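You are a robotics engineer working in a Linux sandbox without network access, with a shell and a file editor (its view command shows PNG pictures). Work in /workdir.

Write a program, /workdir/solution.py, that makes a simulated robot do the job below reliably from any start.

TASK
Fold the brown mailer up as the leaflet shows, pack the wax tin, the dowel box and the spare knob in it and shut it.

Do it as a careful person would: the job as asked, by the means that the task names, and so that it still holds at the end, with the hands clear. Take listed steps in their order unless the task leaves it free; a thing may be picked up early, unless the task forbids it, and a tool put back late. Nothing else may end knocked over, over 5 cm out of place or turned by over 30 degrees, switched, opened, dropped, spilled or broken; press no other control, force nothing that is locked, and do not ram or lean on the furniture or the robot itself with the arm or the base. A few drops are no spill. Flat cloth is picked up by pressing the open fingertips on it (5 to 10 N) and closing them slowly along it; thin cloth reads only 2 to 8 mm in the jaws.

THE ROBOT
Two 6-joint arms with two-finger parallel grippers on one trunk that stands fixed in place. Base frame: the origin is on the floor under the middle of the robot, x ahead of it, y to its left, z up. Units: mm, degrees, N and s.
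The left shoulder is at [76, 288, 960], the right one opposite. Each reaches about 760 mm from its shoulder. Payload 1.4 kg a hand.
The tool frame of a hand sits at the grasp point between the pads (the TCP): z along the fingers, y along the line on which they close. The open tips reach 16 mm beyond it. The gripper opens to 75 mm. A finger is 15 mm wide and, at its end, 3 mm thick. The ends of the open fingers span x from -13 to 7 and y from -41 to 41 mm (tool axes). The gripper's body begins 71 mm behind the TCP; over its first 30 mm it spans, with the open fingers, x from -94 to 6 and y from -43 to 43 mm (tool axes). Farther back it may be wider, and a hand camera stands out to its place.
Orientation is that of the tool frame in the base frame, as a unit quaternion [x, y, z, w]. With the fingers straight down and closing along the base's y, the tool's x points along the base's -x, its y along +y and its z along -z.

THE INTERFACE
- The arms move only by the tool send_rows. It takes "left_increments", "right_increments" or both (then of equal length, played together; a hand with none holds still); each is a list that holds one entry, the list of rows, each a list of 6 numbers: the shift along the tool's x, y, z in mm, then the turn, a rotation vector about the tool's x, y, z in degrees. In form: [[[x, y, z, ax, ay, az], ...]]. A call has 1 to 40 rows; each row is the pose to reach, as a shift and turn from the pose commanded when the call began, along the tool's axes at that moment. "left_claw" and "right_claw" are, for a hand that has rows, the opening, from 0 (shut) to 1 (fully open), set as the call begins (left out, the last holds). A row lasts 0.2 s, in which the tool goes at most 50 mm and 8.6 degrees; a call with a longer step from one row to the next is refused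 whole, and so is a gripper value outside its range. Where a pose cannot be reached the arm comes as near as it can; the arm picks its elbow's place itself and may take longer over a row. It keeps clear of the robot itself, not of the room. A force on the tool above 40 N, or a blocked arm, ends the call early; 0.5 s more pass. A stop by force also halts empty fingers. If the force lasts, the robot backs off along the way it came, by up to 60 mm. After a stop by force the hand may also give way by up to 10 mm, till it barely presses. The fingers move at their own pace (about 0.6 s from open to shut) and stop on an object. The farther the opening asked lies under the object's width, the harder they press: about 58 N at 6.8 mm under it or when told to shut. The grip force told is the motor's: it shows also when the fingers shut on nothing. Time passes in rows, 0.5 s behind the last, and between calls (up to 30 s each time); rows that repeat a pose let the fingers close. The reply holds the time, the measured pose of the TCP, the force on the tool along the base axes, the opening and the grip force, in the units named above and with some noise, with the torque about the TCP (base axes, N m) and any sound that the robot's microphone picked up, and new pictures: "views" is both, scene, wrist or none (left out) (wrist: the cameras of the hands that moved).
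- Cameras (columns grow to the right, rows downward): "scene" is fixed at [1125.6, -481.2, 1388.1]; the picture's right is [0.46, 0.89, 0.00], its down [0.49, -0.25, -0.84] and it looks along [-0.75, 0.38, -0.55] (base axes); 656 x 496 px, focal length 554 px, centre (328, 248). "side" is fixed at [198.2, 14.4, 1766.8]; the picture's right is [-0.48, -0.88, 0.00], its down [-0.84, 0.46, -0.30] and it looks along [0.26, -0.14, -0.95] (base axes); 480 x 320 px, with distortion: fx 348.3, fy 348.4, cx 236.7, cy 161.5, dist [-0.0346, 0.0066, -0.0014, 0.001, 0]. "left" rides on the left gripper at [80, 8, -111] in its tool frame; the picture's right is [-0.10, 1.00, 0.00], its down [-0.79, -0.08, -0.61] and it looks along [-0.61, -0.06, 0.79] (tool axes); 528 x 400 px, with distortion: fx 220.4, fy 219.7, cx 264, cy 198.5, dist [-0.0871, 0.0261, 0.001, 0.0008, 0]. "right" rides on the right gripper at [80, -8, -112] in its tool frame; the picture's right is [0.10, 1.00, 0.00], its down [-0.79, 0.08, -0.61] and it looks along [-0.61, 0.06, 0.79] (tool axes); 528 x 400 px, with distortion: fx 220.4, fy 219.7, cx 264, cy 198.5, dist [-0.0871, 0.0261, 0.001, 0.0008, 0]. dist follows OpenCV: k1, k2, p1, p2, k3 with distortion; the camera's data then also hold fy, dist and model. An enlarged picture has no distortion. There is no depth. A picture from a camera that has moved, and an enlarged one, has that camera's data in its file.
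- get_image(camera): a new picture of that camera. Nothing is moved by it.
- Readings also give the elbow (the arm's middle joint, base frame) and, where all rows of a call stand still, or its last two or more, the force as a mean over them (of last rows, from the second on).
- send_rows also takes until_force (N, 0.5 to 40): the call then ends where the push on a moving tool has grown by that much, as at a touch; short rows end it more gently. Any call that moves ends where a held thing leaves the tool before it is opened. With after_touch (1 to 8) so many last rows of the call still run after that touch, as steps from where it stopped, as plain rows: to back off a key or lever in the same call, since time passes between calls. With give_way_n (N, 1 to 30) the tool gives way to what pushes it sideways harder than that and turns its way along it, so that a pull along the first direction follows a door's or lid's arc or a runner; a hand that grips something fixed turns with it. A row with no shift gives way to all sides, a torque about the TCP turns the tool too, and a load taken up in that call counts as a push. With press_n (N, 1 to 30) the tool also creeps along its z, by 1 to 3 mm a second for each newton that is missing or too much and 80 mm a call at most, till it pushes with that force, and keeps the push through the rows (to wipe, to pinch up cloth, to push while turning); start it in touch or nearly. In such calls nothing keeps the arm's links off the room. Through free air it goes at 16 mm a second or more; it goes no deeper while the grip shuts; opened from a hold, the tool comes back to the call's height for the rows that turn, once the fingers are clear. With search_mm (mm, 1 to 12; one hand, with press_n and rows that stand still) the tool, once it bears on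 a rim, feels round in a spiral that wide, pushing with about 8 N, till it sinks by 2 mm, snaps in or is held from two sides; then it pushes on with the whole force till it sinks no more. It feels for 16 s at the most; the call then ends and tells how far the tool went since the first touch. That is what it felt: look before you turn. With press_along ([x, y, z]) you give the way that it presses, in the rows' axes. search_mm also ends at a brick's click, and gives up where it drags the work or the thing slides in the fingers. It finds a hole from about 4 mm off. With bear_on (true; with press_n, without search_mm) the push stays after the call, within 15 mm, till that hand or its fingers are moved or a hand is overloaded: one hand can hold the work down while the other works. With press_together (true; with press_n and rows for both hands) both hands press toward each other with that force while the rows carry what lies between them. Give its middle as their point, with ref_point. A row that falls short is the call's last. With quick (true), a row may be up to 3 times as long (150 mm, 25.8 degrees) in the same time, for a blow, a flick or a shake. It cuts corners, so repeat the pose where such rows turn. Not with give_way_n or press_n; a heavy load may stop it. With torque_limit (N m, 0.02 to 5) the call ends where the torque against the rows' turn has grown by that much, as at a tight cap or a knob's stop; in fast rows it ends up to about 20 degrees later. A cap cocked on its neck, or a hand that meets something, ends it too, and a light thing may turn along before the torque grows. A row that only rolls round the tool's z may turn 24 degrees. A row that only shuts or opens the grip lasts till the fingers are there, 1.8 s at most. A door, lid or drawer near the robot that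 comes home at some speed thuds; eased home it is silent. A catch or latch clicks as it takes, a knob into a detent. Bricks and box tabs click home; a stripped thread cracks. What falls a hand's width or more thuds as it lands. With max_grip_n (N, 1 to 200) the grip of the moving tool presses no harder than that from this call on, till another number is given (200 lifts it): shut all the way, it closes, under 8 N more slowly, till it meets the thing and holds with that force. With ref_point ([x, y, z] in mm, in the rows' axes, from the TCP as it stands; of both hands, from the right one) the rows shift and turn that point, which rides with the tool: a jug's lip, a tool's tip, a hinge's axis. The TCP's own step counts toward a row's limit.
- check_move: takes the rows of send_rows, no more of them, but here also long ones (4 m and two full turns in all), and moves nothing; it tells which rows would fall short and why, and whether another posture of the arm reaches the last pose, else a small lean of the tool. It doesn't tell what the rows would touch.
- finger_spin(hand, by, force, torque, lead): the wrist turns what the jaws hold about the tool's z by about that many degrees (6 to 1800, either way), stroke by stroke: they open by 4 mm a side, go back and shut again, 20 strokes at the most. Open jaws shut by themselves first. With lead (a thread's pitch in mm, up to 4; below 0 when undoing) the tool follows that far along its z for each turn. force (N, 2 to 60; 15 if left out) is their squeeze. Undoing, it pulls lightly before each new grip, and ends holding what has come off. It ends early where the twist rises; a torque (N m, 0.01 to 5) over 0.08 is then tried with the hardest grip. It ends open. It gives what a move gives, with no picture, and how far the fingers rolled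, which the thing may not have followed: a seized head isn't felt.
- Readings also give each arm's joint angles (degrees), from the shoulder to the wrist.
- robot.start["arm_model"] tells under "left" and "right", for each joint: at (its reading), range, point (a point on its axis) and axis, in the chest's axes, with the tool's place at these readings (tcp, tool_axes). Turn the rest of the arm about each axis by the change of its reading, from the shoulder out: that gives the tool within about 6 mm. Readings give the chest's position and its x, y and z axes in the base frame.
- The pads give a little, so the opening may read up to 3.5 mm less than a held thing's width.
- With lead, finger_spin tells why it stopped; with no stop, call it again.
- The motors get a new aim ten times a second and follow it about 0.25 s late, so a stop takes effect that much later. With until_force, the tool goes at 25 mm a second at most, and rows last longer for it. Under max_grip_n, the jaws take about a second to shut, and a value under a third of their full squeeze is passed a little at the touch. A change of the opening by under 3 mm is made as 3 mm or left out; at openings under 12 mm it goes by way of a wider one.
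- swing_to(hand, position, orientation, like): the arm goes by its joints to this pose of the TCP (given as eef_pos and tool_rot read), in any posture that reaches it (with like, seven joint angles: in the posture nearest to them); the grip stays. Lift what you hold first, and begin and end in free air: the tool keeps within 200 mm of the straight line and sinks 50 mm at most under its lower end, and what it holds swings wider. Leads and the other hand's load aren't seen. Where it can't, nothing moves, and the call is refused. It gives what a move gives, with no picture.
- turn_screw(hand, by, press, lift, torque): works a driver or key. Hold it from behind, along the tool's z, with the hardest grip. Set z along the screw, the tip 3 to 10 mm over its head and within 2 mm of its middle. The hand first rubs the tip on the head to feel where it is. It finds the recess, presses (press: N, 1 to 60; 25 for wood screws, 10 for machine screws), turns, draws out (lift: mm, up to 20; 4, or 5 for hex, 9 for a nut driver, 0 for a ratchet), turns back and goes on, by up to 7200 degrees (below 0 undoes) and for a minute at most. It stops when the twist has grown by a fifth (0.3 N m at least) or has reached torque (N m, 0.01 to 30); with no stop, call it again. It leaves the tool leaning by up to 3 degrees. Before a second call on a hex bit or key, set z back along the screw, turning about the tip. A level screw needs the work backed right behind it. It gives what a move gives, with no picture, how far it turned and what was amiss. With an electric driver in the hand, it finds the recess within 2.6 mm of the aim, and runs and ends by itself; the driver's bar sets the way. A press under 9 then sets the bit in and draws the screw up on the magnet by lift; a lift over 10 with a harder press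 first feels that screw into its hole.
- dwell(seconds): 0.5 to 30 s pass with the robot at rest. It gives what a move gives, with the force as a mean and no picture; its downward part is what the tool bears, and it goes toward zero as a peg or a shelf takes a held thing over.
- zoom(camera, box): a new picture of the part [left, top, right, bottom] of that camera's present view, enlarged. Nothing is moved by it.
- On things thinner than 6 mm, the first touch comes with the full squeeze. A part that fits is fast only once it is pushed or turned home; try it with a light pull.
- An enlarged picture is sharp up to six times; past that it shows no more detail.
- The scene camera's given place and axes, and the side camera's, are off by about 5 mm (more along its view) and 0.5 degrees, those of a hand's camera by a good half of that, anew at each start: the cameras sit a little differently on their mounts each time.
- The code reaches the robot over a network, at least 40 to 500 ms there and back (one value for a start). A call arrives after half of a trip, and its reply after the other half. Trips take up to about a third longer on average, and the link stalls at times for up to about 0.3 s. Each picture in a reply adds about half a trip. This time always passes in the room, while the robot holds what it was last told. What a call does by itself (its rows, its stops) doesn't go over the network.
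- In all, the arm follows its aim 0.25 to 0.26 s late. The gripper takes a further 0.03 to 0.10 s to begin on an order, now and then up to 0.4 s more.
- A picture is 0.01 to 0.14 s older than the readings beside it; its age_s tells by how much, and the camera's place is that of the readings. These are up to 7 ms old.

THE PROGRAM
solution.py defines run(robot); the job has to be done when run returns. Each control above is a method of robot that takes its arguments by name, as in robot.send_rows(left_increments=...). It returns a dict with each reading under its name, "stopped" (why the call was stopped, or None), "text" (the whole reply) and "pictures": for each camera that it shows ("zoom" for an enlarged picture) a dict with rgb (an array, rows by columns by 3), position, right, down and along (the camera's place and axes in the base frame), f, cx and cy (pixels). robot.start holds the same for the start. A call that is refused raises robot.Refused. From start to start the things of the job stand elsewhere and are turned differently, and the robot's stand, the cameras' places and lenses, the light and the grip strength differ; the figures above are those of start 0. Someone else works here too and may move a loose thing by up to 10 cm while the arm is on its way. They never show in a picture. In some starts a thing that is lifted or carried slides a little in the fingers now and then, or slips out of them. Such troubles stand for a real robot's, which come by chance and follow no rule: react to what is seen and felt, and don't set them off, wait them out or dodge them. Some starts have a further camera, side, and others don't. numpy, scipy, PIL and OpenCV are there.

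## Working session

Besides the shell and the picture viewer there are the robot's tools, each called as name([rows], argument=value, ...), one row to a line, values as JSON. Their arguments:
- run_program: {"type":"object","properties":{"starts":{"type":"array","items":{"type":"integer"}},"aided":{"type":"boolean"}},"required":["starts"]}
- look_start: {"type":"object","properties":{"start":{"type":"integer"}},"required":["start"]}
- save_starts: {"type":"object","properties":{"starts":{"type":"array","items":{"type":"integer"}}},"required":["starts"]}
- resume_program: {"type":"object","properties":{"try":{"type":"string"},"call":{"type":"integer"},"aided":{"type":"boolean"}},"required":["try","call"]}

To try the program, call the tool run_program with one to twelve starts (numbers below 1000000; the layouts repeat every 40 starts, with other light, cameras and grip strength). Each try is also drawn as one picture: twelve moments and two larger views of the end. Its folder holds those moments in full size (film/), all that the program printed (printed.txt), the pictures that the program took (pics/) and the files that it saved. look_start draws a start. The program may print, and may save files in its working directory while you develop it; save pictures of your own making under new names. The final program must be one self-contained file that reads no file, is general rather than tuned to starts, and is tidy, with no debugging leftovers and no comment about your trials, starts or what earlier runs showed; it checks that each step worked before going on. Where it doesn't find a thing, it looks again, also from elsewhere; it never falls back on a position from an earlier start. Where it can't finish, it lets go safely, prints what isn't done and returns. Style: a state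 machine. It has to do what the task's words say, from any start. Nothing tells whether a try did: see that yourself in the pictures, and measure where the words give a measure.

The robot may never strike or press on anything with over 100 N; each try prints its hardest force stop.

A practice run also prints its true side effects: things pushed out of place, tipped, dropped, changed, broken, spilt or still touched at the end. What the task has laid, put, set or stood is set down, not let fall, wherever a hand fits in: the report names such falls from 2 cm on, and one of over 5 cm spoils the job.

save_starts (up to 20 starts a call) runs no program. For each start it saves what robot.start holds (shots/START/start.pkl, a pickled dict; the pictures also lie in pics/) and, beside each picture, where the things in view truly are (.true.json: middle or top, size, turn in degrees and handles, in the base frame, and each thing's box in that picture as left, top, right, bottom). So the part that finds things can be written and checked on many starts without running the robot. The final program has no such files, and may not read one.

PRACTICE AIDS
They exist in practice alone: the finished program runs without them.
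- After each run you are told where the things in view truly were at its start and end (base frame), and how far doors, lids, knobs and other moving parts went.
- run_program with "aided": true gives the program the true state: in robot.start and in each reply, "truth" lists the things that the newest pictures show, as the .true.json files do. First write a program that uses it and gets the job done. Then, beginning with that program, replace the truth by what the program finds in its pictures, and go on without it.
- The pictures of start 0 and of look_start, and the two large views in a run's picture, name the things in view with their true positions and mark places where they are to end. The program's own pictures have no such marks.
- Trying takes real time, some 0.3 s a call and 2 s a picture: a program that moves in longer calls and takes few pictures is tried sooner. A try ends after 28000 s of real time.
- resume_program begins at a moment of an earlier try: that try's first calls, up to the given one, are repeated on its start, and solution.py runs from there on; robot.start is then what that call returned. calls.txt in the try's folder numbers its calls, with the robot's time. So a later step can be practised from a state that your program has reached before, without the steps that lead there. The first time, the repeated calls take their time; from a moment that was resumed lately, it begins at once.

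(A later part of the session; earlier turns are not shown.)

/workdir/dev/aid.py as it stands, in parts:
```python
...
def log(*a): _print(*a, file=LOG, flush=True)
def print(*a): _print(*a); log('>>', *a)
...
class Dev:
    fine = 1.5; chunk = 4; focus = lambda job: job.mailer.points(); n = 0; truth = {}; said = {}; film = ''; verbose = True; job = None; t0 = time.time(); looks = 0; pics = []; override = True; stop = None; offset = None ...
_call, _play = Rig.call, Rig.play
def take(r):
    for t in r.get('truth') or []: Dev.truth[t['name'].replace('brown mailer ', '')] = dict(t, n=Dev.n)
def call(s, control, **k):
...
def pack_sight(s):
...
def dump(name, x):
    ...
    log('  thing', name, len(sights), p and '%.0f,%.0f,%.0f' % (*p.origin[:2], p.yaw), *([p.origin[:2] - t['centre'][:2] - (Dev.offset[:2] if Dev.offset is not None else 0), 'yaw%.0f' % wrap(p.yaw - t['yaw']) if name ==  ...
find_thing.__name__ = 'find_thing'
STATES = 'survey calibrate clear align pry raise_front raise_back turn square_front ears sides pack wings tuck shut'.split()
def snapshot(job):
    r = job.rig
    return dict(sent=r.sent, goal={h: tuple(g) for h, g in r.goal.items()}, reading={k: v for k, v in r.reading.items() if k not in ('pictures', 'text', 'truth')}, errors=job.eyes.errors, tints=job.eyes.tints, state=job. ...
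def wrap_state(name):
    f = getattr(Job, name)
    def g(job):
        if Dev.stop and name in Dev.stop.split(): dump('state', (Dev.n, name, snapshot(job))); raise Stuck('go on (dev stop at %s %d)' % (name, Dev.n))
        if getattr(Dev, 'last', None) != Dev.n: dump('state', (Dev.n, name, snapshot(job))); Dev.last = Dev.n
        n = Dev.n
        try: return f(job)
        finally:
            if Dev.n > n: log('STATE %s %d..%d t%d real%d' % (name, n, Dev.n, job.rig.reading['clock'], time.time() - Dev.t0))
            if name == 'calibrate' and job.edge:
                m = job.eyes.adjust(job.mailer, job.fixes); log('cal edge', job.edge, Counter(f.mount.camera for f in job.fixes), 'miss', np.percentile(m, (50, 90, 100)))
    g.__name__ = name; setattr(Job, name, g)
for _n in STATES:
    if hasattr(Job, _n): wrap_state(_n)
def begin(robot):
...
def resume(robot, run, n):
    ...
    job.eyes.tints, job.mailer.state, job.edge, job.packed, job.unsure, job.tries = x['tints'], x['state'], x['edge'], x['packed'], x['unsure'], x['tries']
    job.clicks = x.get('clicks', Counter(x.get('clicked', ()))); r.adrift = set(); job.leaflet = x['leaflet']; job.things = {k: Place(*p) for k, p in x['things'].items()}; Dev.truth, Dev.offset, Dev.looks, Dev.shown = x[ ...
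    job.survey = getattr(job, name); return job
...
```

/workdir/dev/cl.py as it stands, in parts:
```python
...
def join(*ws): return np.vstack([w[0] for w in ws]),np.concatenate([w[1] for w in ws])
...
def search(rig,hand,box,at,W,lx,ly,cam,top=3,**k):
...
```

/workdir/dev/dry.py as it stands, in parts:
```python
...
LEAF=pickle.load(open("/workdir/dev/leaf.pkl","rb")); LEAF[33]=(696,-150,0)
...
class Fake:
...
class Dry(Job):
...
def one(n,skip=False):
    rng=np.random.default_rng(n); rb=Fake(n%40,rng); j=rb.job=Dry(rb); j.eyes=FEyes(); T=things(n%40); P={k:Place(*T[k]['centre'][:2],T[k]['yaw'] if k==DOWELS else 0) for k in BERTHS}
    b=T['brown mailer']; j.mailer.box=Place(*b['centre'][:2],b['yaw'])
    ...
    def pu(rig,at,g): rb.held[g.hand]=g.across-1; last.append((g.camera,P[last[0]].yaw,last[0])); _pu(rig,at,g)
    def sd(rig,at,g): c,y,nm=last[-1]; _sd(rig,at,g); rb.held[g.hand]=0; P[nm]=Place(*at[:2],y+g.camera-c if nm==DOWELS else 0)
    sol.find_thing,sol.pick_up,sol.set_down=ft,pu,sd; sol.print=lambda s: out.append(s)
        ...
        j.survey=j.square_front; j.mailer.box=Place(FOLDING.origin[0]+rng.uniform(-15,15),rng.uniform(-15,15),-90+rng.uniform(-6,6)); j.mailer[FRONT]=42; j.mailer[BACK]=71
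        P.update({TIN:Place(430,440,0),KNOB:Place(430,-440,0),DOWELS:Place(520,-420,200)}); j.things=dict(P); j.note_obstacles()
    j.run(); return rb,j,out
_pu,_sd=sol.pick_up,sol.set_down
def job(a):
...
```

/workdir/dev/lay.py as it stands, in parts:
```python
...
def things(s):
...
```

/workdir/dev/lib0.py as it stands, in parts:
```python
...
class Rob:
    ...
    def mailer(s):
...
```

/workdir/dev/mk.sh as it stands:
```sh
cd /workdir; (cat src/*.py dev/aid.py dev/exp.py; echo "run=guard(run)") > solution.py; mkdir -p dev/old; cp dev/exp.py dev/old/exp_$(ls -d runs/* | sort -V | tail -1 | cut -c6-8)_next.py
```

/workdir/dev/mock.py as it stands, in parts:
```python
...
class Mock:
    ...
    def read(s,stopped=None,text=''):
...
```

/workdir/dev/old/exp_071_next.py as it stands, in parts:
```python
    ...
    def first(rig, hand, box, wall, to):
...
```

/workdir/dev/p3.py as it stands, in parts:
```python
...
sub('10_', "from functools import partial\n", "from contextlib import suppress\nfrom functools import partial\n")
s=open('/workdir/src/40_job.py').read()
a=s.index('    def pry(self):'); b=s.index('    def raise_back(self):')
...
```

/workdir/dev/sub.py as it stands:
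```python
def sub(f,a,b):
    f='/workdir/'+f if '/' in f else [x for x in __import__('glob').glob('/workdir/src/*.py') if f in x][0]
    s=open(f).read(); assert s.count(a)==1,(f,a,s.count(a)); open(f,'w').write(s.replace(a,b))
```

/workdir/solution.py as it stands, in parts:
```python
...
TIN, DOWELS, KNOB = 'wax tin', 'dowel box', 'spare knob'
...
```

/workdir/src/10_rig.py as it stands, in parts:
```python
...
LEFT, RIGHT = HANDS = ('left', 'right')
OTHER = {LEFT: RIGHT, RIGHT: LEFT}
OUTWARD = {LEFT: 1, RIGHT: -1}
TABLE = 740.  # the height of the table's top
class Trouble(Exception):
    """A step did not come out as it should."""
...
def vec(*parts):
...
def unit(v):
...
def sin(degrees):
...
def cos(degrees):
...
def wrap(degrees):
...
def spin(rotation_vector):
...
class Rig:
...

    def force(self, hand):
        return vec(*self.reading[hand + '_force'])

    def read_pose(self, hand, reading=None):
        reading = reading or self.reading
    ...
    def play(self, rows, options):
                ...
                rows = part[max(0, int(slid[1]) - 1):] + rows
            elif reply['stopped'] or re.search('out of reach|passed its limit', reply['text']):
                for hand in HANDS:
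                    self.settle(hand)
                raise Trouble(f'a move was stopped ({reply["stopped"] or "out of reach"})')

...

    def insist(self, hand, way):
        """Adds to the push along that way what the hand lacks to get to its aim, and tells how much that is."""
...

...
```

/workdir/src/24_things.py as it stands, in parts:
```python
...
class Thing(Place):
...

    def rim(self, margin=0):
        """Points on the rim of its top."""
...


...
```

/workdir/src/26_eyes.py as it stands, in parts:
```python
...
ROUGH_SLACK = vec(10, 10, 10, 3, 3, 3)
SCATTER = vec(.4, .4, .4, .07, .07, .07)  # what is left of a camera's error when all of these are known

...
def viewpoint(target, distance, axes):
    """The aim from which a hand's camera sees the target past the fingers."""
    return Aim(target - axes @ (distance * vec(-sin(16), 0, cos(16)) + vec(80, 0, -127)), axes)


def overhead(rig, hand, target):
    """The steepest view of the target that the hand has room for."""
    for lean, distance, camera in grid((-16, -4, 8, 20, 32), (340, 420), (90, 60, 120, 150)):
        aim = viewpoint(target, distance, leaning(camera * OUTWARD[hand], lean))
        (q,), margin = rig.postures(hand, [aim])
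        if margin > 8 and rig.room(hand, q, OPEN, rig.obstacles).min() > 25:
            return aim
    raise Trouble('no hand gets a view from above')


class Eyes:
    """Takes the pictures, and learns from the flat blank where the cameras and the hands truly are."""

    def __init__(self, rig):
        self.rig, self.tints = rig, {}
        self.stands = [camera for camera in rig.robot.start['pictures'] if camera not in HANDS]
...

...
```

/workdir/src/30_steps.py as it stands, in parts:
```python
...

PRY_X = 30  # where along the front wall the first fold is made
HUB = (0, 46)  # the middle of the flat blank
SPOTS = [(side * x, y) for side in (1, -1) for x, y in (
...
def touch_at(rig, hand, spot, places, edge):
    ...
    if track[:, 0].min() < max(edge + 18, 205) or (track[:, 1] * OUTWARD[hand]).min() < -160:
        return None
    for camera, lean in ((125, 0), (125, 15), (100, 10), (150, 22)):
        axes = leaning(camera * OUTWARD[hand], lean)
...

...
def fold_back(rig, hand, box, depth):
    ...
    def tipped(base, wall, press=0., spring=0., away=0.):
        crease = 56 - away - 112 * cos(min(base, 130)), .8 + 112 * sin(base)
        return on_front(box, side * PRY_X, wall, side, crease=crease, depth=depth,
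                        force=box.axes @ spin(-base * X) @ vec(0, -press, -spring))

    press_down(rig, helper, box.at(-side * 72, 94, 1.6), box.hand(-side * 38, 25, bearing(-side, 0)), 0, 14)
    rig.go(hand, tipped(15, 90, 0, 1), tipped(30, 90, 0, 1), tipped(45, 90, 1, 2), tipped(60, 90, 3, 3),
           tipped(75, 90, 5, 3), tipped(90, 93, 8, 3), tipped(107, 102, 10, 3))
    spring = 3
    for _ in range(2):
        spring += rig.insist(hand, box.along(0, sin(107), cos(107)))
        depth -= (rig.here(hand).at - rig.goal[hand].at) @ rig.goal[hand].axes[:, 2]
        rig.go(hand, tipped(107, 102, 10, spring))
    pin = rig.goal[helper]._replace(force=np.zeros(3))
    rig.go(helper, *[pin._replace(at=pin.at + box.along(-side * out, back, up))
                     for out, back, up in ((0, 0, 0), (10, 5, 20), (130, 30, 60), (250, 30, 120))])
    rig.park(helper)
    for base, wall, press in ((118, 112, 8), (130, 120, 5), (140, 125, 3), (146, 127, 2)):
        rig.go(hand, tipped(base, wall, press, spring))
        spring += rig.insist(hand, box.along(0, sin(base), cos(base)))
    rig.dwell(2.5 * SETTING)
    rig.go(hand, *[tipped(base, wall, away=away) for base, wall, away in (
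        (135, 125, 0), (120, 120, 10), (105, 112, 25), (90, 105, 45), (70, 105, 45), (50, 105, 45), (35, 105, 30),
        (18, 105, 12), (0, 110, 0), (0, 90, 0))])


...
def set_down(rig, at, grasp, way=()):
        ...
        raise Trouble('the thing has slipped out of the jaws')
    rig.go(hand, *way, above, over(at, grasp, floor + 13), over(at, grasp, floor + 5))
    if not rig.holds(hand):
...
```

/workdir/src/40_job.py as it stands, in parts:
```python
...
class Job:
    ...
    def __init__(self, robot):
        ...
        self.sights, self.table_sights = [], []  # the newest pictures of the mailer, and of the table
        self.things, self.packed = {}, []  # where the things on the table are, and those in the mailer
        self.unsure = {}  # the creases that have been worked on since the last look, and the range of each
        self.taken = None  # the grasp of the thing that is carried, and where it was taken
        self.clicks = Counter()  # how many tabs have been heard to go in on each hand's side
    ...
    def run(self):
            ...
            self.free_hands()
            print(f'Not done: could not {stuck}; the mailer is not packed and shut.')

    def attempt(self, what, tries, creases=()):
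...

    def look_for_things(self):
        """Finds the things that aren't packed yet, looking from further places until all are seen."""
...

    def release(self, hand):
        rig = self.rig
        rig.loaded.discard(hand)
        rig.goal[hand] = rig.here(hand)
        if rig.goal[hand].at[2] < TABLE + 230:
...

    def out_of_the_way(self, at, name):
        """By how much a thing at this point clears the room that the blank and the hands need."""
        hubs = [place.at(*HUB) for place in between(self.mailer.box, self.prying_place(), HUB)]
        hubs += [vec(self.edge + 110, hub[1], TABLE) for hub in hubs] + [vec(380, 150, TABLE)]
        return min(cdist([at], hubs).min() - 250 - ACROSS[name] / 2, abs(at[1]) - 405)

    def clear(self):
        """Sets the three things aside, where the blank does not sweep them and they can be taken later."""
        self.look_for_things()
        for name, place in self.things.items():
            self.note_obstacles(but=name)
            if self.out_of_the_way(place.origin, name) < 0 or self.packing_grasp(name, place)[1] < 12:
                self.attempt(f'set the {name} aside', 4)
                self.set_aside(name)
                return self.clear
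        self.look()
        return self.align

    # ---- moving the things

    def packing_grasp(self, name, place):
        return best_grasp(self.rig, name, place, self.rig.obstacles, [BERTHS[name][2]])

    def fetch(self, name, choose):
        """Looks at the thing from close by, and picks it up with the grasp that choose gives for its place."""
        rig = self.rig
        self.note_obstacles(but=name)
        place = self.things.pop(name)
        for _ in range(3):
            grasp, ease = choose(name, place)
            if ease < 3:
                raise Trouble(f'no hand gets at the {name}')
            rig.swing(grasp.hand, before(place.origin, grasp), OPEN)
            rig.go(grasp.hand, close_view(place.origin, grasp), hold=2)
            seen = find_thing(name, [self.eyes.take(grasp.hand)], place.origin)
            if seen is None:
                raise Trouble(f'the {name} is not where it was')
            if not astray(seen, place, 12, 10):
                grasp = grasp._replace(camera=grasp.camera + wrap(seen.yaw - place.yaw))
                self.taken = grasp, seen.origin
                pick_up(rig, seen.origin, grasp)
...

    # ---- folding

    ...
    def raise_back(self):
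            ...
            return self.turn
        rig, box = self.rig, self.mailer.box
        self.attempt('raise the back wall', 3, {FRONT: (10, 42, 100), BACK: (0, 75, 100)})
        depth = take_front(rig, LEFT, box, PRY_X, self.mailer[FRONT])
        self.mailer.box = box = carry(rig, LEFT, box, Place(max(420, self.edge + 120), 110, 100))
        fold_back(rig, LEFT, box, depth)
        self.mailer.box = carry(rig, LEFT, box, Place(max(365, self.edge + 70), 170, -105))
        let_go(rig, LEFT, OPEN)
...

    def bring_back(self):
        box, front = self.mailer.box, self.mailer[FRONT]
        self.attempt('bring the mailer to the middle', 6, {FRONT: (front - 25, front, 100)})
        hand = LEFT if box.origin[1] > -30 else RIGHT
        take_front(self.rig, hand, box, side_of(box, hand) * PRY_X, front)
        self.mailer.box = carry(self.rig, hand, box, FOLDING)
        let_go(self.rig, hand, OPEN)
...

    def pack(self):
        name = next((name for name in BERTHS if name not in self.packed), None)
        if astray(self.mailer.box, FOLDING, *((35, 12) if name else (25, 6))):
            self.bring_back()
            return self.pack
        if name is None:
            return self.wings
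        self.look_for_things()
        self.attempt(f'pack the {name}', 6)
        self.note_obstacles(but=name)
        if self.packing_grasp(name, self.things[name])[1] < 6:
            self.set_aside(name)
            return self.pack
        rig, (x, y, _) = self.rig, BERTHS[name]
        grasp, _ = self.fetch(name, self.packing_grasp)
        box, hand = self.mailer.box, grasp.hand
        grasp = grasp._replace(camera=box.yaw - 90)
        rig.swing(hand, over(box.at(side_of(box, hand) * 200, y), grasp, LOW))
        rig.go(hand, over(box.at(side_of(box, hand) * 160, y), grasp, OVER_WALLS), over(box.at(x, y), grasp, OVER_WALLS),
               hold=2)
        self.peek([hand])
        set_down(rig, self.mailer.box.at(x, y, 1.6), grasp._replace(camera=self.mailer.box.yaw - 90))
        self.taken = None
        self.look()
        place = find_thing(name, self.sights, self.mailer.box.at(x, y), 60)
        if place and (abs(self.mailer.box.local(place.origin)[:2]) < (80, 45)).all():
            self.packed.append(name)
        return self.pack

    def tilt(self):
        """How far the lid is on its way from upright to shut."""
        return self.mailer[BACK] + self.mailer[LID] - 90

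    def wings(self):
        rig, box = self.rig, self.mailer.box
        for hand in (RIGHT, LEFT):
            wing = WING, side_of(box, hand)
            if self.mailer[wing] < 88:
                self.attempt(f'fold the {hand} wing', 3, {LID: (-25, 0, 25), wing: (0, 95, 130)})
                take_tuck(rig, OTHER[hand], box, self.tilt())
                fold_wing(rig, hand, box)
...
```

```bash
cd /workdir/dev; cat > /tmp/e2.py <<'EOF'
from sub import sub
import re
sub('10_', '''            elif reply['stopped'] or re.search('out of reach|passed its limit', reply['text']):
                for hand in HANDS:''', '''            elif reply['stopped'] or re.search('out of reach|passed its limit', reply['text']):
                if slid:
                    self.loads.clear()
                for hand in HANDS:''')
sub('24_', '''    def rim(self, margin=0):''', '''    def turn_from(self, other):
        return wrap(2 * (self.yaw - other.yaw)) / 2 * self.oblong

    def rim(self, margin=0):''')
sub('26_', '''"""The steepest view of the target that the hand has room for."""''', '''"""The steepest view of the target that the hand has room for, or None."""''')
sub('26_', '''    raise Trouble('no hand gets a view from above')
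''', '''    return None
''')
sub('30_', '''    rig.go(hand, *way, above, over(at, grasp, floor + 13)''', '''    rig.go(hand, *way, *[above] * 3, over(at, grasp, floor + 13)''')
sub('40_', '''        self.things, self.packed = {}, []  # where the things on the table are, and those in the mailer
''', '''        self.things, self.packed = {}, []  # the things on the table, and the names of those in the mailer
        self.fallen = {}  # where to look for the things that have slipped, which may lie on any side
''')
sub('40_', "        self.taken = None  # the grasp of the thing that is carried, and where it was taken", "        self.taken = None  # the name and the grasp of the thing that is carried, and where it was taken")
sub('40_', '''            print(f'Not done: could not {stuck}; the mailer is not packed and shut.')
''', '''            print(f'Could not {stuck}. Not done: {", ".join(self.undone())}.')

    def undone(self):
        folding = [] if all(map(self.rolled, HANDS)) else ['folding the mailer']
        return folding + [f'packing the {name}' for name in BERTHS if name not in self.packed] + ['shutting the lid']
''')
s=open('/workdir/src/40_job.py').read()
a=s.index('    def look_for_things(self):'); b=s.index('    def release(self, hand):')
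s=s[:a]+'''    def missing(self):
        return [name for name in BERTHS if name not in self.packed and name not in self.things]

    def look_for_things(self):
        """Finds the things that aren't packed yet, looking from further places until all are seen."""
        for name in self.fallen.keys() & self.missing():
            self.look_for_fallen(name)
        sights = []
        for x, y, lean in ((400, 340, 16), (600, 300, 24), (420, 120, 18), (420, 500, 22)):
            if not self.missing():
                break
            self.rig.swing_apart({hand: viewpoint(vec(x, y * OUTWARD[hand], TABLE), 410, leaning(
                165 * OUTWARD[hand], lean)) for hand in HANDS})
            sights += [self.eyes.take(camera) for camera in (*HANDS, *(() if sights else self.eyes.stands))]
            self.things.update({name: thing for name in self.missing() if (thing := find_thing(name, sights))})
            self.table_sights = sights
        if self.missing():
            raise Stuck(f'find the {self.missing()[0]}')
        self.note_obstacles()

    def look_for_fallen(self, name):
        """Looks down on where the thing has slipped and then round about, and once more from right above it."""
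        for shift in (0, 190 * Y, -190 * Y, 190 * X, -190 * X):
            thing = self.look_down(name, self.fallen[name] + shift)
            if thing:
                self.things[name] = self.look_down(name, thing.origin) or thing
                self.fallen[name] = thing.origin
                return
        del self.fallen[name]

    def look_down(self, name, at):
        rig, box, hand = self.rig, self.mailer.box, hand_for(at)
        at = vec(*at[:2], TABLE)
        aim = overhead(rig, hand, at)
        if aim is None:
            return None
        rig.park(OTHER[hand])
        rig.swing(hand, aim, OPEN, hold=2)
        packed = [Thing(*box.at(*BERTHS[other])[:2], box.yaw + 90, SIZES[other]) for other in self.packed]
        sight = self.eyes.take_close(hand, at + grid((-110, 110), (-110, 110), [0]))
        return find_fallen(name, sight, at, [*self.things.values(), *packed])

    def note_obstacles(self, but=None):
        self.rig.obstacles = np.concatenate(
            [self.mailer.points(), self.leaflet] + [thing.rim() for name, thing in self.things.items() if name != but])

    # ---- getting out of trouble

    def free_hands(self):
        """Puts a carried thing back, opens the jaws and draws the hands away, the working one first."""
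        rig = self.rig
        steps = [self.put_back] if self.taken else []
        steps += [partial(self.release, hand) for hand in sorted(HANDS, key=lambda hand: hand not in rig.busy)]
        for step in steps + [lambda: rig.swing_apart({hand: lookout(hand) for hand in HANDS})]:
            with suppress(Trouble, rig.robot.Refused):
                step()

    def put_back(self):
        rig, (name, grasp, at) = self.rig, self.taken
        try:
            if rig.holds(grasp.hand):
                rig.swing(grasp.hand, over(at, grasp, LOW))
                set_down(rig, at, grasp)
        finally:
            self.fallen[name], self.taken = rig.here(grasp.hand).at, None
            rig.loads.clear()

'''+s[b:]
s=s.replace("        rig.loaded.discard(hand)\n","")
a=s.index('    def out_of_the_way(self, at, name):'); b=s.index('    # ---- folding')
s=s[:a]+'''    def out_of_the_way(self, at, name):
        """By how much a thing at this point clears the room that the blank and the hands need."""
        hubs = [place.at(*HUB) for place in between(self.mailer.box, self.prying_place(), HUB)]
        hubs += [vec(self.edge + 110, hub[1], TABLE) for hub in hubs] + [vec(380, 150, TABLE)]
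        return min(cdist([at], hubs).min() - 250 - SIZES[name][1] / 2, abs(at[1]) - 405)

    def clear(self):
        """Sets the three things aside, where the blank does not sweep them and they can be taken later."""
        self.look_for_things()
        for name, thing in self.things.items():
            self.note_obstacles(but=name)
            if self.out_of_the_way(thing.origin, name) < 0 or self.packing_grasp(name, thing)[1] < 12:
                self.attempt(f'set the {name} aside', 5)
                self.set_aside(name)
                return self.clear
        self.look()
        return self.align

    # ---- moving the things

    def packing_grasp(self, name, thing):
        return best_grasp(self.rig, thing, [lean_inside(BERTHS[name][1])])

    def fetch(self, name, choose):
        """Looks at the thing from close by, and picks it up with the grasp that choose gives for it."""
        rig = self.rig
        self.note_obstacles(but=name)
        thing = self.things.pop(name)
        for _ in range(3):
            grasp, ease = choose(thing)
            if ease < 3:
                raise Trouble(f'no hand gets at the {name}')
            rig.swing(OTHER[grasp.hand], lookout(OTHER[grasp.hand]))
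            rig.swing(grasp.hand, before(thing.origin, grasp), OPEN)
            rig.go(grasp.hand, close_view(thing.origin, grasp), hold=2)
            seen = thing if name in self.fallen else find_thing(name, [self.eyes.take(grasp.hand)], thing.origin)
            if seen is None:
                raise Trouble(f'the {name} is not where it was')
            if np.linalg.norm(seen.origin - thing.origin) < 12 and abs(seen.turn_from(thing)) < 10:
                grasp = grasp._replace(camera=grasp.camera + seen.turn_from(thing))
                self.taken = name, grasp, seen.origin
                pick_up(rig, seen.origin, grasp)
                return grasp, seen
            thing = seen
        raise Trouble(f'the {name} does not stay put')

    def free_spot(self, name, hand):
        """A place on the bare table, out of the way and apart from the other things."""
        others = [thing.origin for thing in self.things.values()] + [vec(0, 0, 0)]
        rim = np.c_[rings(25, 60), np.zeros(24)]

        def merit(at):
            bare = np.max([sample(bare_table(sight), sight.project(at + rim)) for sight in self.table_sights], 0)
            return (min(self.out_of_the_way(at, name), 15) + min(cdist([at], others).min() - 112, 0)
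                    - 100 * (bare < .5).mean() - np.linalg.norm(at[:2] - (400, 430 * OUTWARD[hand])) / 15)

        xs = np.arange(max(330, self.edge + 70), 560, 20)
        return max(grid(xs, OUTWARD[hand] * np.arange(415, 500, 15), [TABLE]), key=merit)

    def set_aside(self, name):
        rig = self.rig
        grasp, thing = self.fetch(name, partial(best_grasp, rig, leans=(22, 10, 0, 30, 38, 45, -12, -24), endwise=True))
        spot = self.free_spot(name, grasp.hand)
        turned = lambda camera: Thing(*spot[:2], thing.yaw + camera - grasp.camera, thing.size)

        def merit(camera):
            later = self.packing_grasp(name, turned(camera))[1] if thing.oblong else np.inf
            return min(ease(rig, spot, grasp._replace(camera=camera)), later) - abs(wrap(camera - grasp.camera)) / 60

        camera = max(np.arange(45, 230, 15) * OUTWARD[grasp.hand], key=merit)
        rig.swing(grasp.hand, over(spot, grasp._replace(camera=camera), LOW))
        set_down(rig, spot, grasp._replace(camera=camera))
        self.taken = None
        if name in self.fallen:
            self.fallen[name] = spot
        else:
            self.things[name] = turned(camera)

'''+s[b:]
a=s.index('    def pack(self):'); b=s.index('    def tilt(self):')
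s=s[:a]+'''    def pack(self):
        """Puts the things in one by one. One that has slipped on its way may lie in the mailer or against it."""
        name = next((name for name in BERTHS if name not in self.packed), None)
        if name is None:
            return self.wings
        self.look_for_things()
        self.attempt(f'pack the {name}', 12)
        self.note_obstacles(but=name)
        box, thing = self.mailer.box, self.things[name]
        if beyond_walls(box, thing) < 0:
            self.stow(name)
        elif beyond_walls(box, thing) < 55:
            del self.things[name]
            self.bring_back(Place(*FOLDING.at(-75 * np.sign(box.local(thing.origin)[0]), 0)[:2], FOLDING.yaw))
        elif beyond_walls(FOLDING, thing) < 55 or self.packing_grasp(name, thing)[1] < 6:
            self.set_aside(name)
        elif astray(box, FOLDING, 35, 12):
            self.bring_back()
        else:
            self.put_in(name)
        return self.pack

    def put_in(self, name):
        """Carries the thing low till it is beside the mailer, and then over the wall to its berth."""
        rig, (x, y) = self.rig, BERTHS[name]
        grasp, _ = self.fetch(name, partial(self.packing_grasp, name))
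        box, hand = self.mailer.box, grasp.hand
        side = side_of(box, hand)
        rig.swing(hand, over(box.at(side * 200, y), grasp._replace(camera=box.yaw - 90), LOW))
        self.peek([OTHER[hand]])
        box = self.mailer.box
        grasp = grasp._replace(camera=box.yaw - 90)
        set_down(rig, box.at(x, y, 1.6), grasp, [over(box.at(side * 160, y), grasp, OVER_WALLS)])
        self.taken = None
        self.look()
        box = self.mailer.box
        thing = find_thing(name, self.sights, box.at(x, y), 60)
        if thing and beyond_walls(box, thing) < -10:
            self.packed.append(name)
        else:
            self.fallen[name] = box.at(x, y)

    def stow(self, name):
        """Draws a thing that has fallen into the mailer away from its walls and from the others' berths."""
        box, thing = self.mailer.box, self.things.pop(name)
        berth = box.at(*BERTHS[name])
        if np.linalg.norm(thing.origin - berth) < 8 or self.attempt(f'stow the {name}', 4) > 3:
            self.packed.append(name)
            return
        hand, self.fallen[name] = hand_for(thing.origin), berth
        self.rig.park(OTHER[hand])
        slide_inside(self.rig, hand, box, thing, BERTHS[name])
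        self.look()

'''+s[b:]
open('/workdir/src/40_job.py','w').write(s)
sub('40_', '''    def bring_back(self):''', '''    def bring_back(self, to=FOLDING):''')
sub('40_', "carry(self.rig, hand, box, FOLDING)", "carry(self.rig, hand, box, to)")
sub('40_', "self.attempt('bring the mailer to the middle', 6,", "self.attempt('bring the mailer to the middle', 9,")
sub('40_', '''        rig, box = self.rig, self.mailer.box
        for hand in (RIGHT, LEFT):
            wing = WING''', '''        rig, box = self.rig, self.mailer.box
        if astray(box, FOLDING, 25, 6):
            self.bring_back()
            return self.wings
        for hand in (RIGHT, LEFT):
            wing = WING''')
sub('40_', "return find_fallen(name, sight, at, [*self.things.values(), *packed])", "return find_fallen(name, sight, at, [*self.things.values(), *packed])")
# ---- fold_back
sub('30_', '''    press_down(rig, helper, box.at(-side * 72, 94, 1.6), box.hand(-side * 38, 25, bearing(-side, 0)), 0, 14)
    rig.go(hand, tipped(15, 90, 0, 1), tipped(30, 90, 0, 1), tipped(45, 90, 1, 2), tipped(60, 90, 3, 3),
           tipped(75, 90, 5, 3), tipped(90, 93, 8, 3), tipped(107, 102, 10, 3))
    spring = 3
    for _ in range(2):
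        spring += rig.insist(hand, box.along(0, sin(107), cos(107)))
        depth -= (rig.here(hand).at - rig.goal[hand].at) @ rig.goal[hand].axes[:, 2]
        rig.go(hand, tipped(107, 102, 10, spring))
    pin = rig.goal[helper]._replace(force=np.zeros(3))
    rig.go(helper, *[pin._replace(at=pin.at + box.along(-side * out, back, up))
                     for out, back, up in ((0, 0, 0), (10, 5, 20), (130, 30, 60), (250, 30, 120))])
    rig.park(helper)
    for base, wall, press in ((118, 112, 8), (130, 120, 5), (140, 125, 3), (146, 127, 2)):
        rig.go(hand, tipped(base, wall, press, spring))
        spring += rig.insist(hand, box.along(0, sin(base), cos(base)))
    rig.dwell(2.5 * SETTING)
    rig.go(hand, *[tipped(base, wall, away=away) for base, wall, away in (
        (135, 125, 0), (120, 120, 10), (105, 112, 25), (90, 105, 45), (70, 105, 45), (50, 105, 45), (35, 105, 30),
        (18, 105, 12), (0, 110, 0), (0, 90, 0))])
''', '''    pin = Aim(box.at(-side * 80, 94, 1.6), box.hand(-side * 38, 25, bearing(-side, 0)))
    press_down(rig, helper, pin.at, pin.axes, 0, 14)
    try:
        rig.go(hand, tipped(15, 90, 0, 1), tipped(30, 90, 0, 1), tipped(45, 90, 1, 2), tipped(60, 90, 3, 3),
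               tipped(75, 90, 5, 3), tipped(90, 93, 8, 3), tipped(107, 102, 10, 3))
        spring = 3
        for _ in range(2):
            spring += rig.insist(hand, box.along(0, sin(107), cos(107)))
            depth -= (rig.here(hand).at - rig.goal[hand].at) @ rig.goal[hand].axes[:, 2]
            rig.go(hand, tipped(107, 102, 10, spring))
        rig.go(helper, *[pin._replace(at=pin.at + box.along(-side * out, back, up))
                         for out, back, up in ((6, 1, 1), (28, 6, 14), (125, 30, 55), (245, 30, 120))])
        rig.park(helper)
    except Trouble:  # left standing on its back wall, the blank would be hard to take again
        rig.go_on(hand, [tipped(base, 90) for base in range(105, -1, -15)])
        raise
    for base, wall, press in ((118, 112, 8), (130, 120, 5), (140, 125, 3), (146, 127, 2)):
        rig.go(hand, tipped(base, wall, press, spring))
        spring += rig.insist(hand, box.along(0, sin(base), cos(base)))
    rig.dwell(2.5 * SETTING)
    rig.go(hand, *[tipped(base, wall, away=away) for base, wall, away in (
        (135, 125, 0), (120, 120, 10), (105, 112, 25), (90, 105, 45), (70, 105, 45), (50, 105, 45), (35, 105, 30),
        (18, 105, 12), (0, 110, 0), (0, 90, 0))])
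''')
sub('10_', '''    def insist(self, hand, way):''', '''    def go_on(self, hand, aims):
        """Follows the aims from that on which is nearest to the hand."""
        self.go(hand, *aims[np.argmin(cdist([self.here(hand).at], [aim.at for aim in aims])):])

    def insist(self, hand, way):''')
sub('30_', "return on_front(box, side * PRY_X, wall, side, crease=crease", "return on_front(box, side * TIP_X, wall, side, crease=crease")
sub('30_', "PRY_X = 30  # where along the front wall the first fold is made\n", "PRY_X, TIP_X = 30, 38  # where along the front wall it is lifted, and where it is held to tip the base\n")
sub('40_', "depth = take_front(rig, LEFT, box, PRY_X, self.mailer[FRONT])", "depth = take_front(rig, LEFT, box, TIP_X, self.mailer[FRONT])")
EOF
PYTHONPATH=. python3 /tmp/e2.py; grep -n "ACROSS\|body(\|\.loaded" ../src/*.py; grep -n "depth -=" ../src/30_steps.py
```

```text
200:            depth -= (rig.here(hand).at - rig.goal[hand].at) @ rig.goal[hand].axes[:, 2]
```

```bash
cd /workdir/dev; cat > /tmp/e3.py <<'EOF'
from sub import sub
sub('10_', '''    def force(self, hand):
        return vec(*self.reading[hand + '_force'])

''', '')
sub('dev/aid.py', "_call, _play = Rig.call, Rig.play\n", "_call, _play = Rig.call, Rig.play\nRig.force = lambda s, hand: vec(*s.reading[hand + '_force'])\n")
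sub('dev/aid.py', "things={n: (*p.origin[:2], p.yaw) for n, p in job.things.items()},", "things={n: (*p.origin[:2], p.yaw, p.size) for n, p in job.things.items()}, fallen=job.fallen, stands=job.eyes.stands,")
sub('dev/aid.py', "job.things = {k: Place(*p) for k, p in x['things'].items()};", "job.things = {k: Thing(*(*p, SIZES[k])[:4]) for k, p in x['things'].items()}; job.fallen = x.get('fallen', {}); job.eyes.stands = x.get('stands', job.eyes.stands);")
sub('dev/aid.py', "find_thing.__name__ = 'find_thing'\n", '''find_thing.__name__ = 'find_thing'
_find_fallen = find_fallen
def find_fallen(name, sight, near, others):
    p = _find_fallen(name, sight, near, others); t = Dev.truth.get(name)
    dump('fallen', dict(name=name, near=near, others=[(*o.origin[:2], o.yaw, o.size) for o in others], truth=t, sight=pack_sight(sight)))
    log('  fallen', name, Dev.n, near[:2], p and '%.0f,%.0f,%.0f %.0fx%.0f loc%s' % (*p.origin[:2], p.yaw, *p.size, Dev.job.mailer.box.local(p.origin)[:2]), *([p.origin[:2] - t['centre'][:2] - (Dev.offset[:2] if Dev.offset is not None else 0), 'z%.0f yaw%.0f tilt%s' % (t['centre'][2], t['yaw'], t.get('tilt'))] if p and t else [t and t['centre']])); return p
def inject(slips):
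    """slips: name -> list of (x, dy, height) in the mailer's frame, x on the hand's side"""
    global set_down
    _set_down = set_down
    def g(rig, at, grasp, way=()):
        name = Dev.job.taken[0]
        if way and slips.get(name):
            x, dy, h = slips[name].pop(0); box = Dev.job.mailer.box; side = side_of(box, grasp.hand)
            rig.go(grasp.hand, *way, over(box.at(side * x, BERTHS[name][1] + dy), grasp, h), hold=1)
            log('INJECT', name, x); rig.loads.clear(); rig.grip(grasp.hand, 70); raise Trouble('injected slip')
        return _set_down(rig, at, grasp, way)
    set_down = g
''')
s=open('dry.py').read()
s=s.replace("P={k:Place(*T[k]['centre'][:2],T[k]['yaw'] if k==DOWELS else 0) for k in BERTHS}","P={k:Thing(*T[k]['centre'][:2],T[k]['yaw'] if k==DOWELS else 0,SIZES[k]) for k in BERTHS}")
s=s.replace("def sd(rig,at,g): c,y,nm=last[-1]; _sd(rig,at,g); rb.held[g.hand]=0; P[nm]=Place(*at[:2],y+g.camera-c if nm==DOWELS else 0)","def sd(rig,at,g,way=()): c,y,nm=last[-1]; _sd(rig,at,g,way); rb.held[g.hand]=0; P[nm]=Thing(*at[:2],y+g.camera-c if nm==DOWELS else 0,SIZES[nm])")
s=s.replace("P.update({TIN:Place(430,440,0),KNOB:Place(430,-440,0),DOWELS:Place(520,-420,200)})","P.update({TIN:Thing(430,440,0,SIZES[TIN]),KNOB:Thing(430,-440,0,SIZES[KNOB]),DOWELS:Thing(520,-420,200,SIZES[DOWELS])})")
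open('dry.py','w').write(s)
EOF
PYTHONPATH=. python3 /tmp/e3.py; cat > t13.py <<'EOF'
from dry import *
rb=Fake(23,np.random.default_rng(0)); j=rb.job=Dry(rb); j.mailer.box=FOLDING
for k in (FRONT,BACK): j.mailer[k]=89
for s_ in (1,-1):
    for k,v in ((FRONT_EAR,90),(BACK_EAR,90),(OUTER,90),(TOP,88),(INNER,92)): j.mailer[k,s_]=v
lf=Place(*LEAF[23]); j.leaflet=lf.origin+on_leaflet(np.linspace(-215,215,19),np.linspace(0,300,13))@lf.axes.T; print(LEAF[23]); j.note_obstacles()
for x in (230,300,385,460,550,640):
    row=[]
    for y in (1,50,110,200,300,420,520):
        a=overhead(j.rig,LEFT,vec(x,y,TABLE))
        if a is None: row.append('   -   '); continue
        cam=a.at+a.axes@vec(80,0,-127); d=unit(cam-vec(x,y,TABLE)); row.append('%2.0f/%4.0f'%(np.degrees(np.arccos(min(1,d[2]))),np.degrees(np.arctan2(a.axes[1,0],a.axes[0,0]))))
    print(x,*row)
EOF
python3 t13.py; grep -h "STATE pack" ../runs/084_start6[3569]/log.txt | head -20; (time python3 dry.py "range(0,40,5)" late) 2>&1 | tail -30
```

```text
(np.float64(720.0), np.float64(-148.0), np.float64(3.5))
230 12/  60 12/  90  0/  60  0/  90  0/  90  0/  90  0/ 120
300 24/  90 12/  90  0/  60  0/  90  0/  90  0/  90  0/ 120
385 24/ 120 24/ 120  0/  60  0/  60  0/  90  0/  90  0/  90
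460 36/ 120 36/  90 24/  90 12/  60  0/  60  0/  90  0/  90
550 36/ 120 36/ 120 36/ 120 36/ 120  0/  60 36/ 150 48/ 150
640 48/ 120 48/ 120 48/ 120 36/ 150 36/ 150 48/ 150    -   
STATE pack 366..386 t794 real1148
STATE pack 386..409 t827 real1181
STATE pack 409..429 t862 real1214
STATE pack 429..442 t881 real1239
STATE pack 385..405 t802 real1195
STATE pack 405..425 t831 real1222
STATE pack 425..445 t862 real1255
STATE pack 445..458 t879 real1279
STATE pack 424..444 t784 real1194
STATE pack 444..464 t808 real1218
STATE pack 464..484 t835 real1248
STATE pack 484..497 t849 real1270
STATE pack 369..389 t757 real1133
STATE pack 389..409 t784 real1159
STATE pack 409..429 t817 real1191
STATE pack 429..442 t834 real1212
beam left b13 let_go<latch_side<sides 3 [(1, 0), (3, 10), (5, 15)]
beam left b9 crease_front<square_front<job 2 [(1, 5), (4, 0)]
beam right b13 let_go<latch_side<sides 1 [(4, 35)]
limit right j2 tuck_in<shut<job 1 [(1, 30)]
limit right j3 swing<tuck_in<shut 1 [(3, 30)]
limit right j3 tuck_in<shut<job 1 [(4, 30)]

real	0m57.017s
user	1m42.662s
sys	0m0.145s
```

```bash
cd /workdir/dev; cat > /tmp/e4.py <<'EOF'
from sub import sub
s=open('/workdir/src/26_eyes.py').read()
a=s.index('def overhead('); b=s.index('class Eyes:')
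s=s[:a]+'''def overhead(rig, hand, target):
    """The steepest view of the target that the hand has room for, or None."""
    home = unit((rig.arms[hand].pivots[0] - target) * vec(1, 1, 0))
    for slant, distance, sideways, camera, lean in grid((0, 12, 24, 40), (330, 270), (0, -14, 14, -26, 26),
                                                        (90, 60, 120, 150), (-18, -28)):
        toward = cos(slant) * Z + sin(slant) * home
        axes = spin(slant * np.cross(Z, home)) @ leaning(camera * OUTWARD[hand], lean, sideways)
        aim = Aim(target + distance * toward - axes @ (LENS - TIP), axes)
        (q,), margin = rig.postures(hand, [aim])
        if margin > 8 and rig.room(hand, q, OPEN, rig.obstacles).min() > 25:
            return aim
    return None


'''+s[b:]
s=s.replace("+ vec(80, 0, -127)), axes)","+ LENS - TIP), axes)")
s=s.replace("SCATTER = ","LENS = vec(80, 0, -111)  # where a hand's camera is\nSCATTER = ",1)
open('/workdir/src/26_eyes.py','w').write(s)
sub('dev/t13.py',"row.append('%2.0f/%4.0f'%(np.degrees(np.arccos(min(1,d[2]))),np.degrees(np.arctan2(a.axes[1,0],a.axes[0,0]))))","r=-d@a.axes@np.array([[-.1,1,0],[-.79,-.08,-.61],[-.61,-.06,.79]]).T; row.append('%2.0f/%4.0f(%4.0f,%4.0f)'%(np.degrees(np.arccos(min(1,d[2]))),np.degrees(np.arctan2(a.axes[1,0],a.axes[0,0])),220*r[0]/r[2],220*r[1]/r[2]))")
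EOF
PYTHONPATH=. python3 /tmp/e4.py; time python3 t13.py
```

```text
(np.float64(720.0), np.float64(-148.0), np.float64(3.5))
230  0/  60( -47, -71)  0/  60( -47, -71)  0/  60(   7, -79)  0/  90(   7, -79)  0/  90(   7, -79)  0/  90(   7, -79)  0/ 120(   7, -79)
300  0/  60( -47, -71)  0/  60( -47, -71)  0/  60(   7, -79)  0/  90(   7, -79)  0/  90(   7, -79)  0/  90(   7, -79)  0/ 120(   7, -79)
385 12/  63(   7, -79)  0/  60(   7, -79)  0/  60(   7, -79)  0/  60(   7, -79)  0/  90(   7, -79)  0/  90(   7, -79)  0/  90(   7, -79)
460 24/  67(   7, -79) 24/  67(   7, -79) 24/  68(   7, -79)  0/ 120( -96, -60)  0/  90(   7, -79)  0/  90(   7, -79)  0/  90(   7, -79)
550    -       -    12/  93( -96, -60)  0/  60( -80, -19)  0/  60(   7, -79)  0/  90( -47, -71)  0/  90(  10, -38)
640 40/ 120( -47, -71) 12/  64( -96, -60) 12/  64( -47, -71)  0/  60( -96, -60) 12/  64(   7, -79) 12/  94( -47, -71) 12/  94( -47, -71)
real	0m44.281s
user	0m43.520s
sys	0m0.066s
```

```bash
cd /workdir; cat > dev/exp.py <<'EOF'
def run(robot):
    Dev.override = False; Dev.stop = 'wings'
    job = resume(robot, '084_start69', 369)
    job.things.clear()
    inject({KNOB: [(68, 0, 78)], TIN: [(106, 0, 78)], DOWELS: [(101, 0, 78)]})
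    job.run()
EOF
sh dev/mk.sh
```

```text
(no output)
```

resume_program(try="084_start69", call=369, aided=true)

```text
start 69: the program ran to its end; ended at 1235 s after 332 calls; force stops 0; side effects: care dowels was dropped, not set down; dowel box was let fall 7 cm into its place; picture: runs/085_start69/film.png
truly, at the start (base frame, mm): brown mailer middle [484.0, -28.0, 741.0], turned 134.0 degrees; wax tin middle [430.0, 352.0, 750.0], turned 81.0 degrees; brown mailer inside top [481.0, -31.0, 742.0], turned 134.0 degrees; dowel box middle [512.0, -270.0, 750.0], turned 126.0 degrees; spare knob middle [684.0, -214.0, 751.0], turned -50.0 degrees; brown mailer right inner wall middle [359.0, 103.0, 741.0], turned to 0.0 degrees (shut 90.0, open 0.0); brown mailer right wall top middle [379.0, 82.0, 741.0], turned to 0.0 degrees (shut 90.0, open 0.0); brown mailer right outer wall middle [399.0, 61.0, 741.0], turned to -0.0 degrees (shut 90.0, open 0.0); brown mailer right back ear middle [344.0, 1.0, 741.0], turned to 0.0 degrees (shut 90.0, open 0.0); brown mailer right front ear middle [461.0, 113.0, 741.0], turned to -0.0 degrees (shut 90.0, open 0.0); brown mailer right lid wing middle [289.0, -66.0, 741.0], turned to 0.0 degrees (shut 90.0, open 0.0); brown mailer back wall middle [424.0, -85.0, 741.0], turned to -0.0 degrees (shut 90.0, open 0.0); brown mailer front wall middle [544.0, 29.0, 741.0], turned to 0.0 degrees (shut 90.0, open 0.0); brown mailer lid middle [365.0, -142.0, 741.0], turned to -0.0 degrees (shut 90.0, open 0.0); brown mailer tuck flap middle [308.0, -196.0, 741.0], turned to -0.0 degrees (shut 90.0, open 0.0); brown mailer left back ear middle [507.0, -170.0, 741.0], turned to 0.0 degrees (shut 90.0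, open 0.0)
truly, at the end (base frame, mm): 
truly, parts that move: brown mailer right inner wall turns from 90 (shut) to 0 (open) degrees: 0 at the start, 0 to 108.1 on the way, 91.3 at the end; brown mailer right wall top turns from 90 (shut) to 0 (open) degrees: 0 at the start, -0.4 to 100.8 on the way, 89.1 at the end; brown mailer right outer wall turns from 90 (shut) to 0 (open) degrees: -0 at the start, -2.1 to 90.5 on the way, 89.5 at the end; brown mailer right back ear turns from 90 (shut) to 0 (open) degrees: 0 at the start, -3 to 151 on the way, 89.5 at the end; brown mailer right front ear turns from 90 (shut) to 0 (open) degrees: -0 at the start, -13.5 to 154.9 on the way, 89.5 at the end; brown mailer right lid wing turns from 90 (shut) to 0 (open) degrees: 0 at the start, -0.3 to 0.1 on the way, -0.3 at the end; brown mailer back wall turns from 90 (shut) to 0 (open) degrees: -0 at the start, -0.1 to 143.1 on the way, 89.4 at the end; brown mailer front wall turns from 90 (shut) to 0 (open) degrees: 0 at the start, -23.5 to 147.3 on the way, 90.1 at the end
In "pack": injected slip.
In "pack": injected slip.
In "pack": injected slip.
In "pack": a move was stopped (out of reach).
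In "pack": a move was stopped (out of reach).
In "pack": a move was stopped (out of reach).
In "pack": a move was stopped (out of reach).
In "pack": a move was stopped (stopped in row 10 (right hand): the arm was blocked (forearm on the other arm); the commanded pose is now the measured one).
In "pack": a move was stopped (out of reach).
In "pack": a move was stopped (out of reach).
Could not bring the mailer to the middle. Not done: packing the dowel box, shutting the lid.
```

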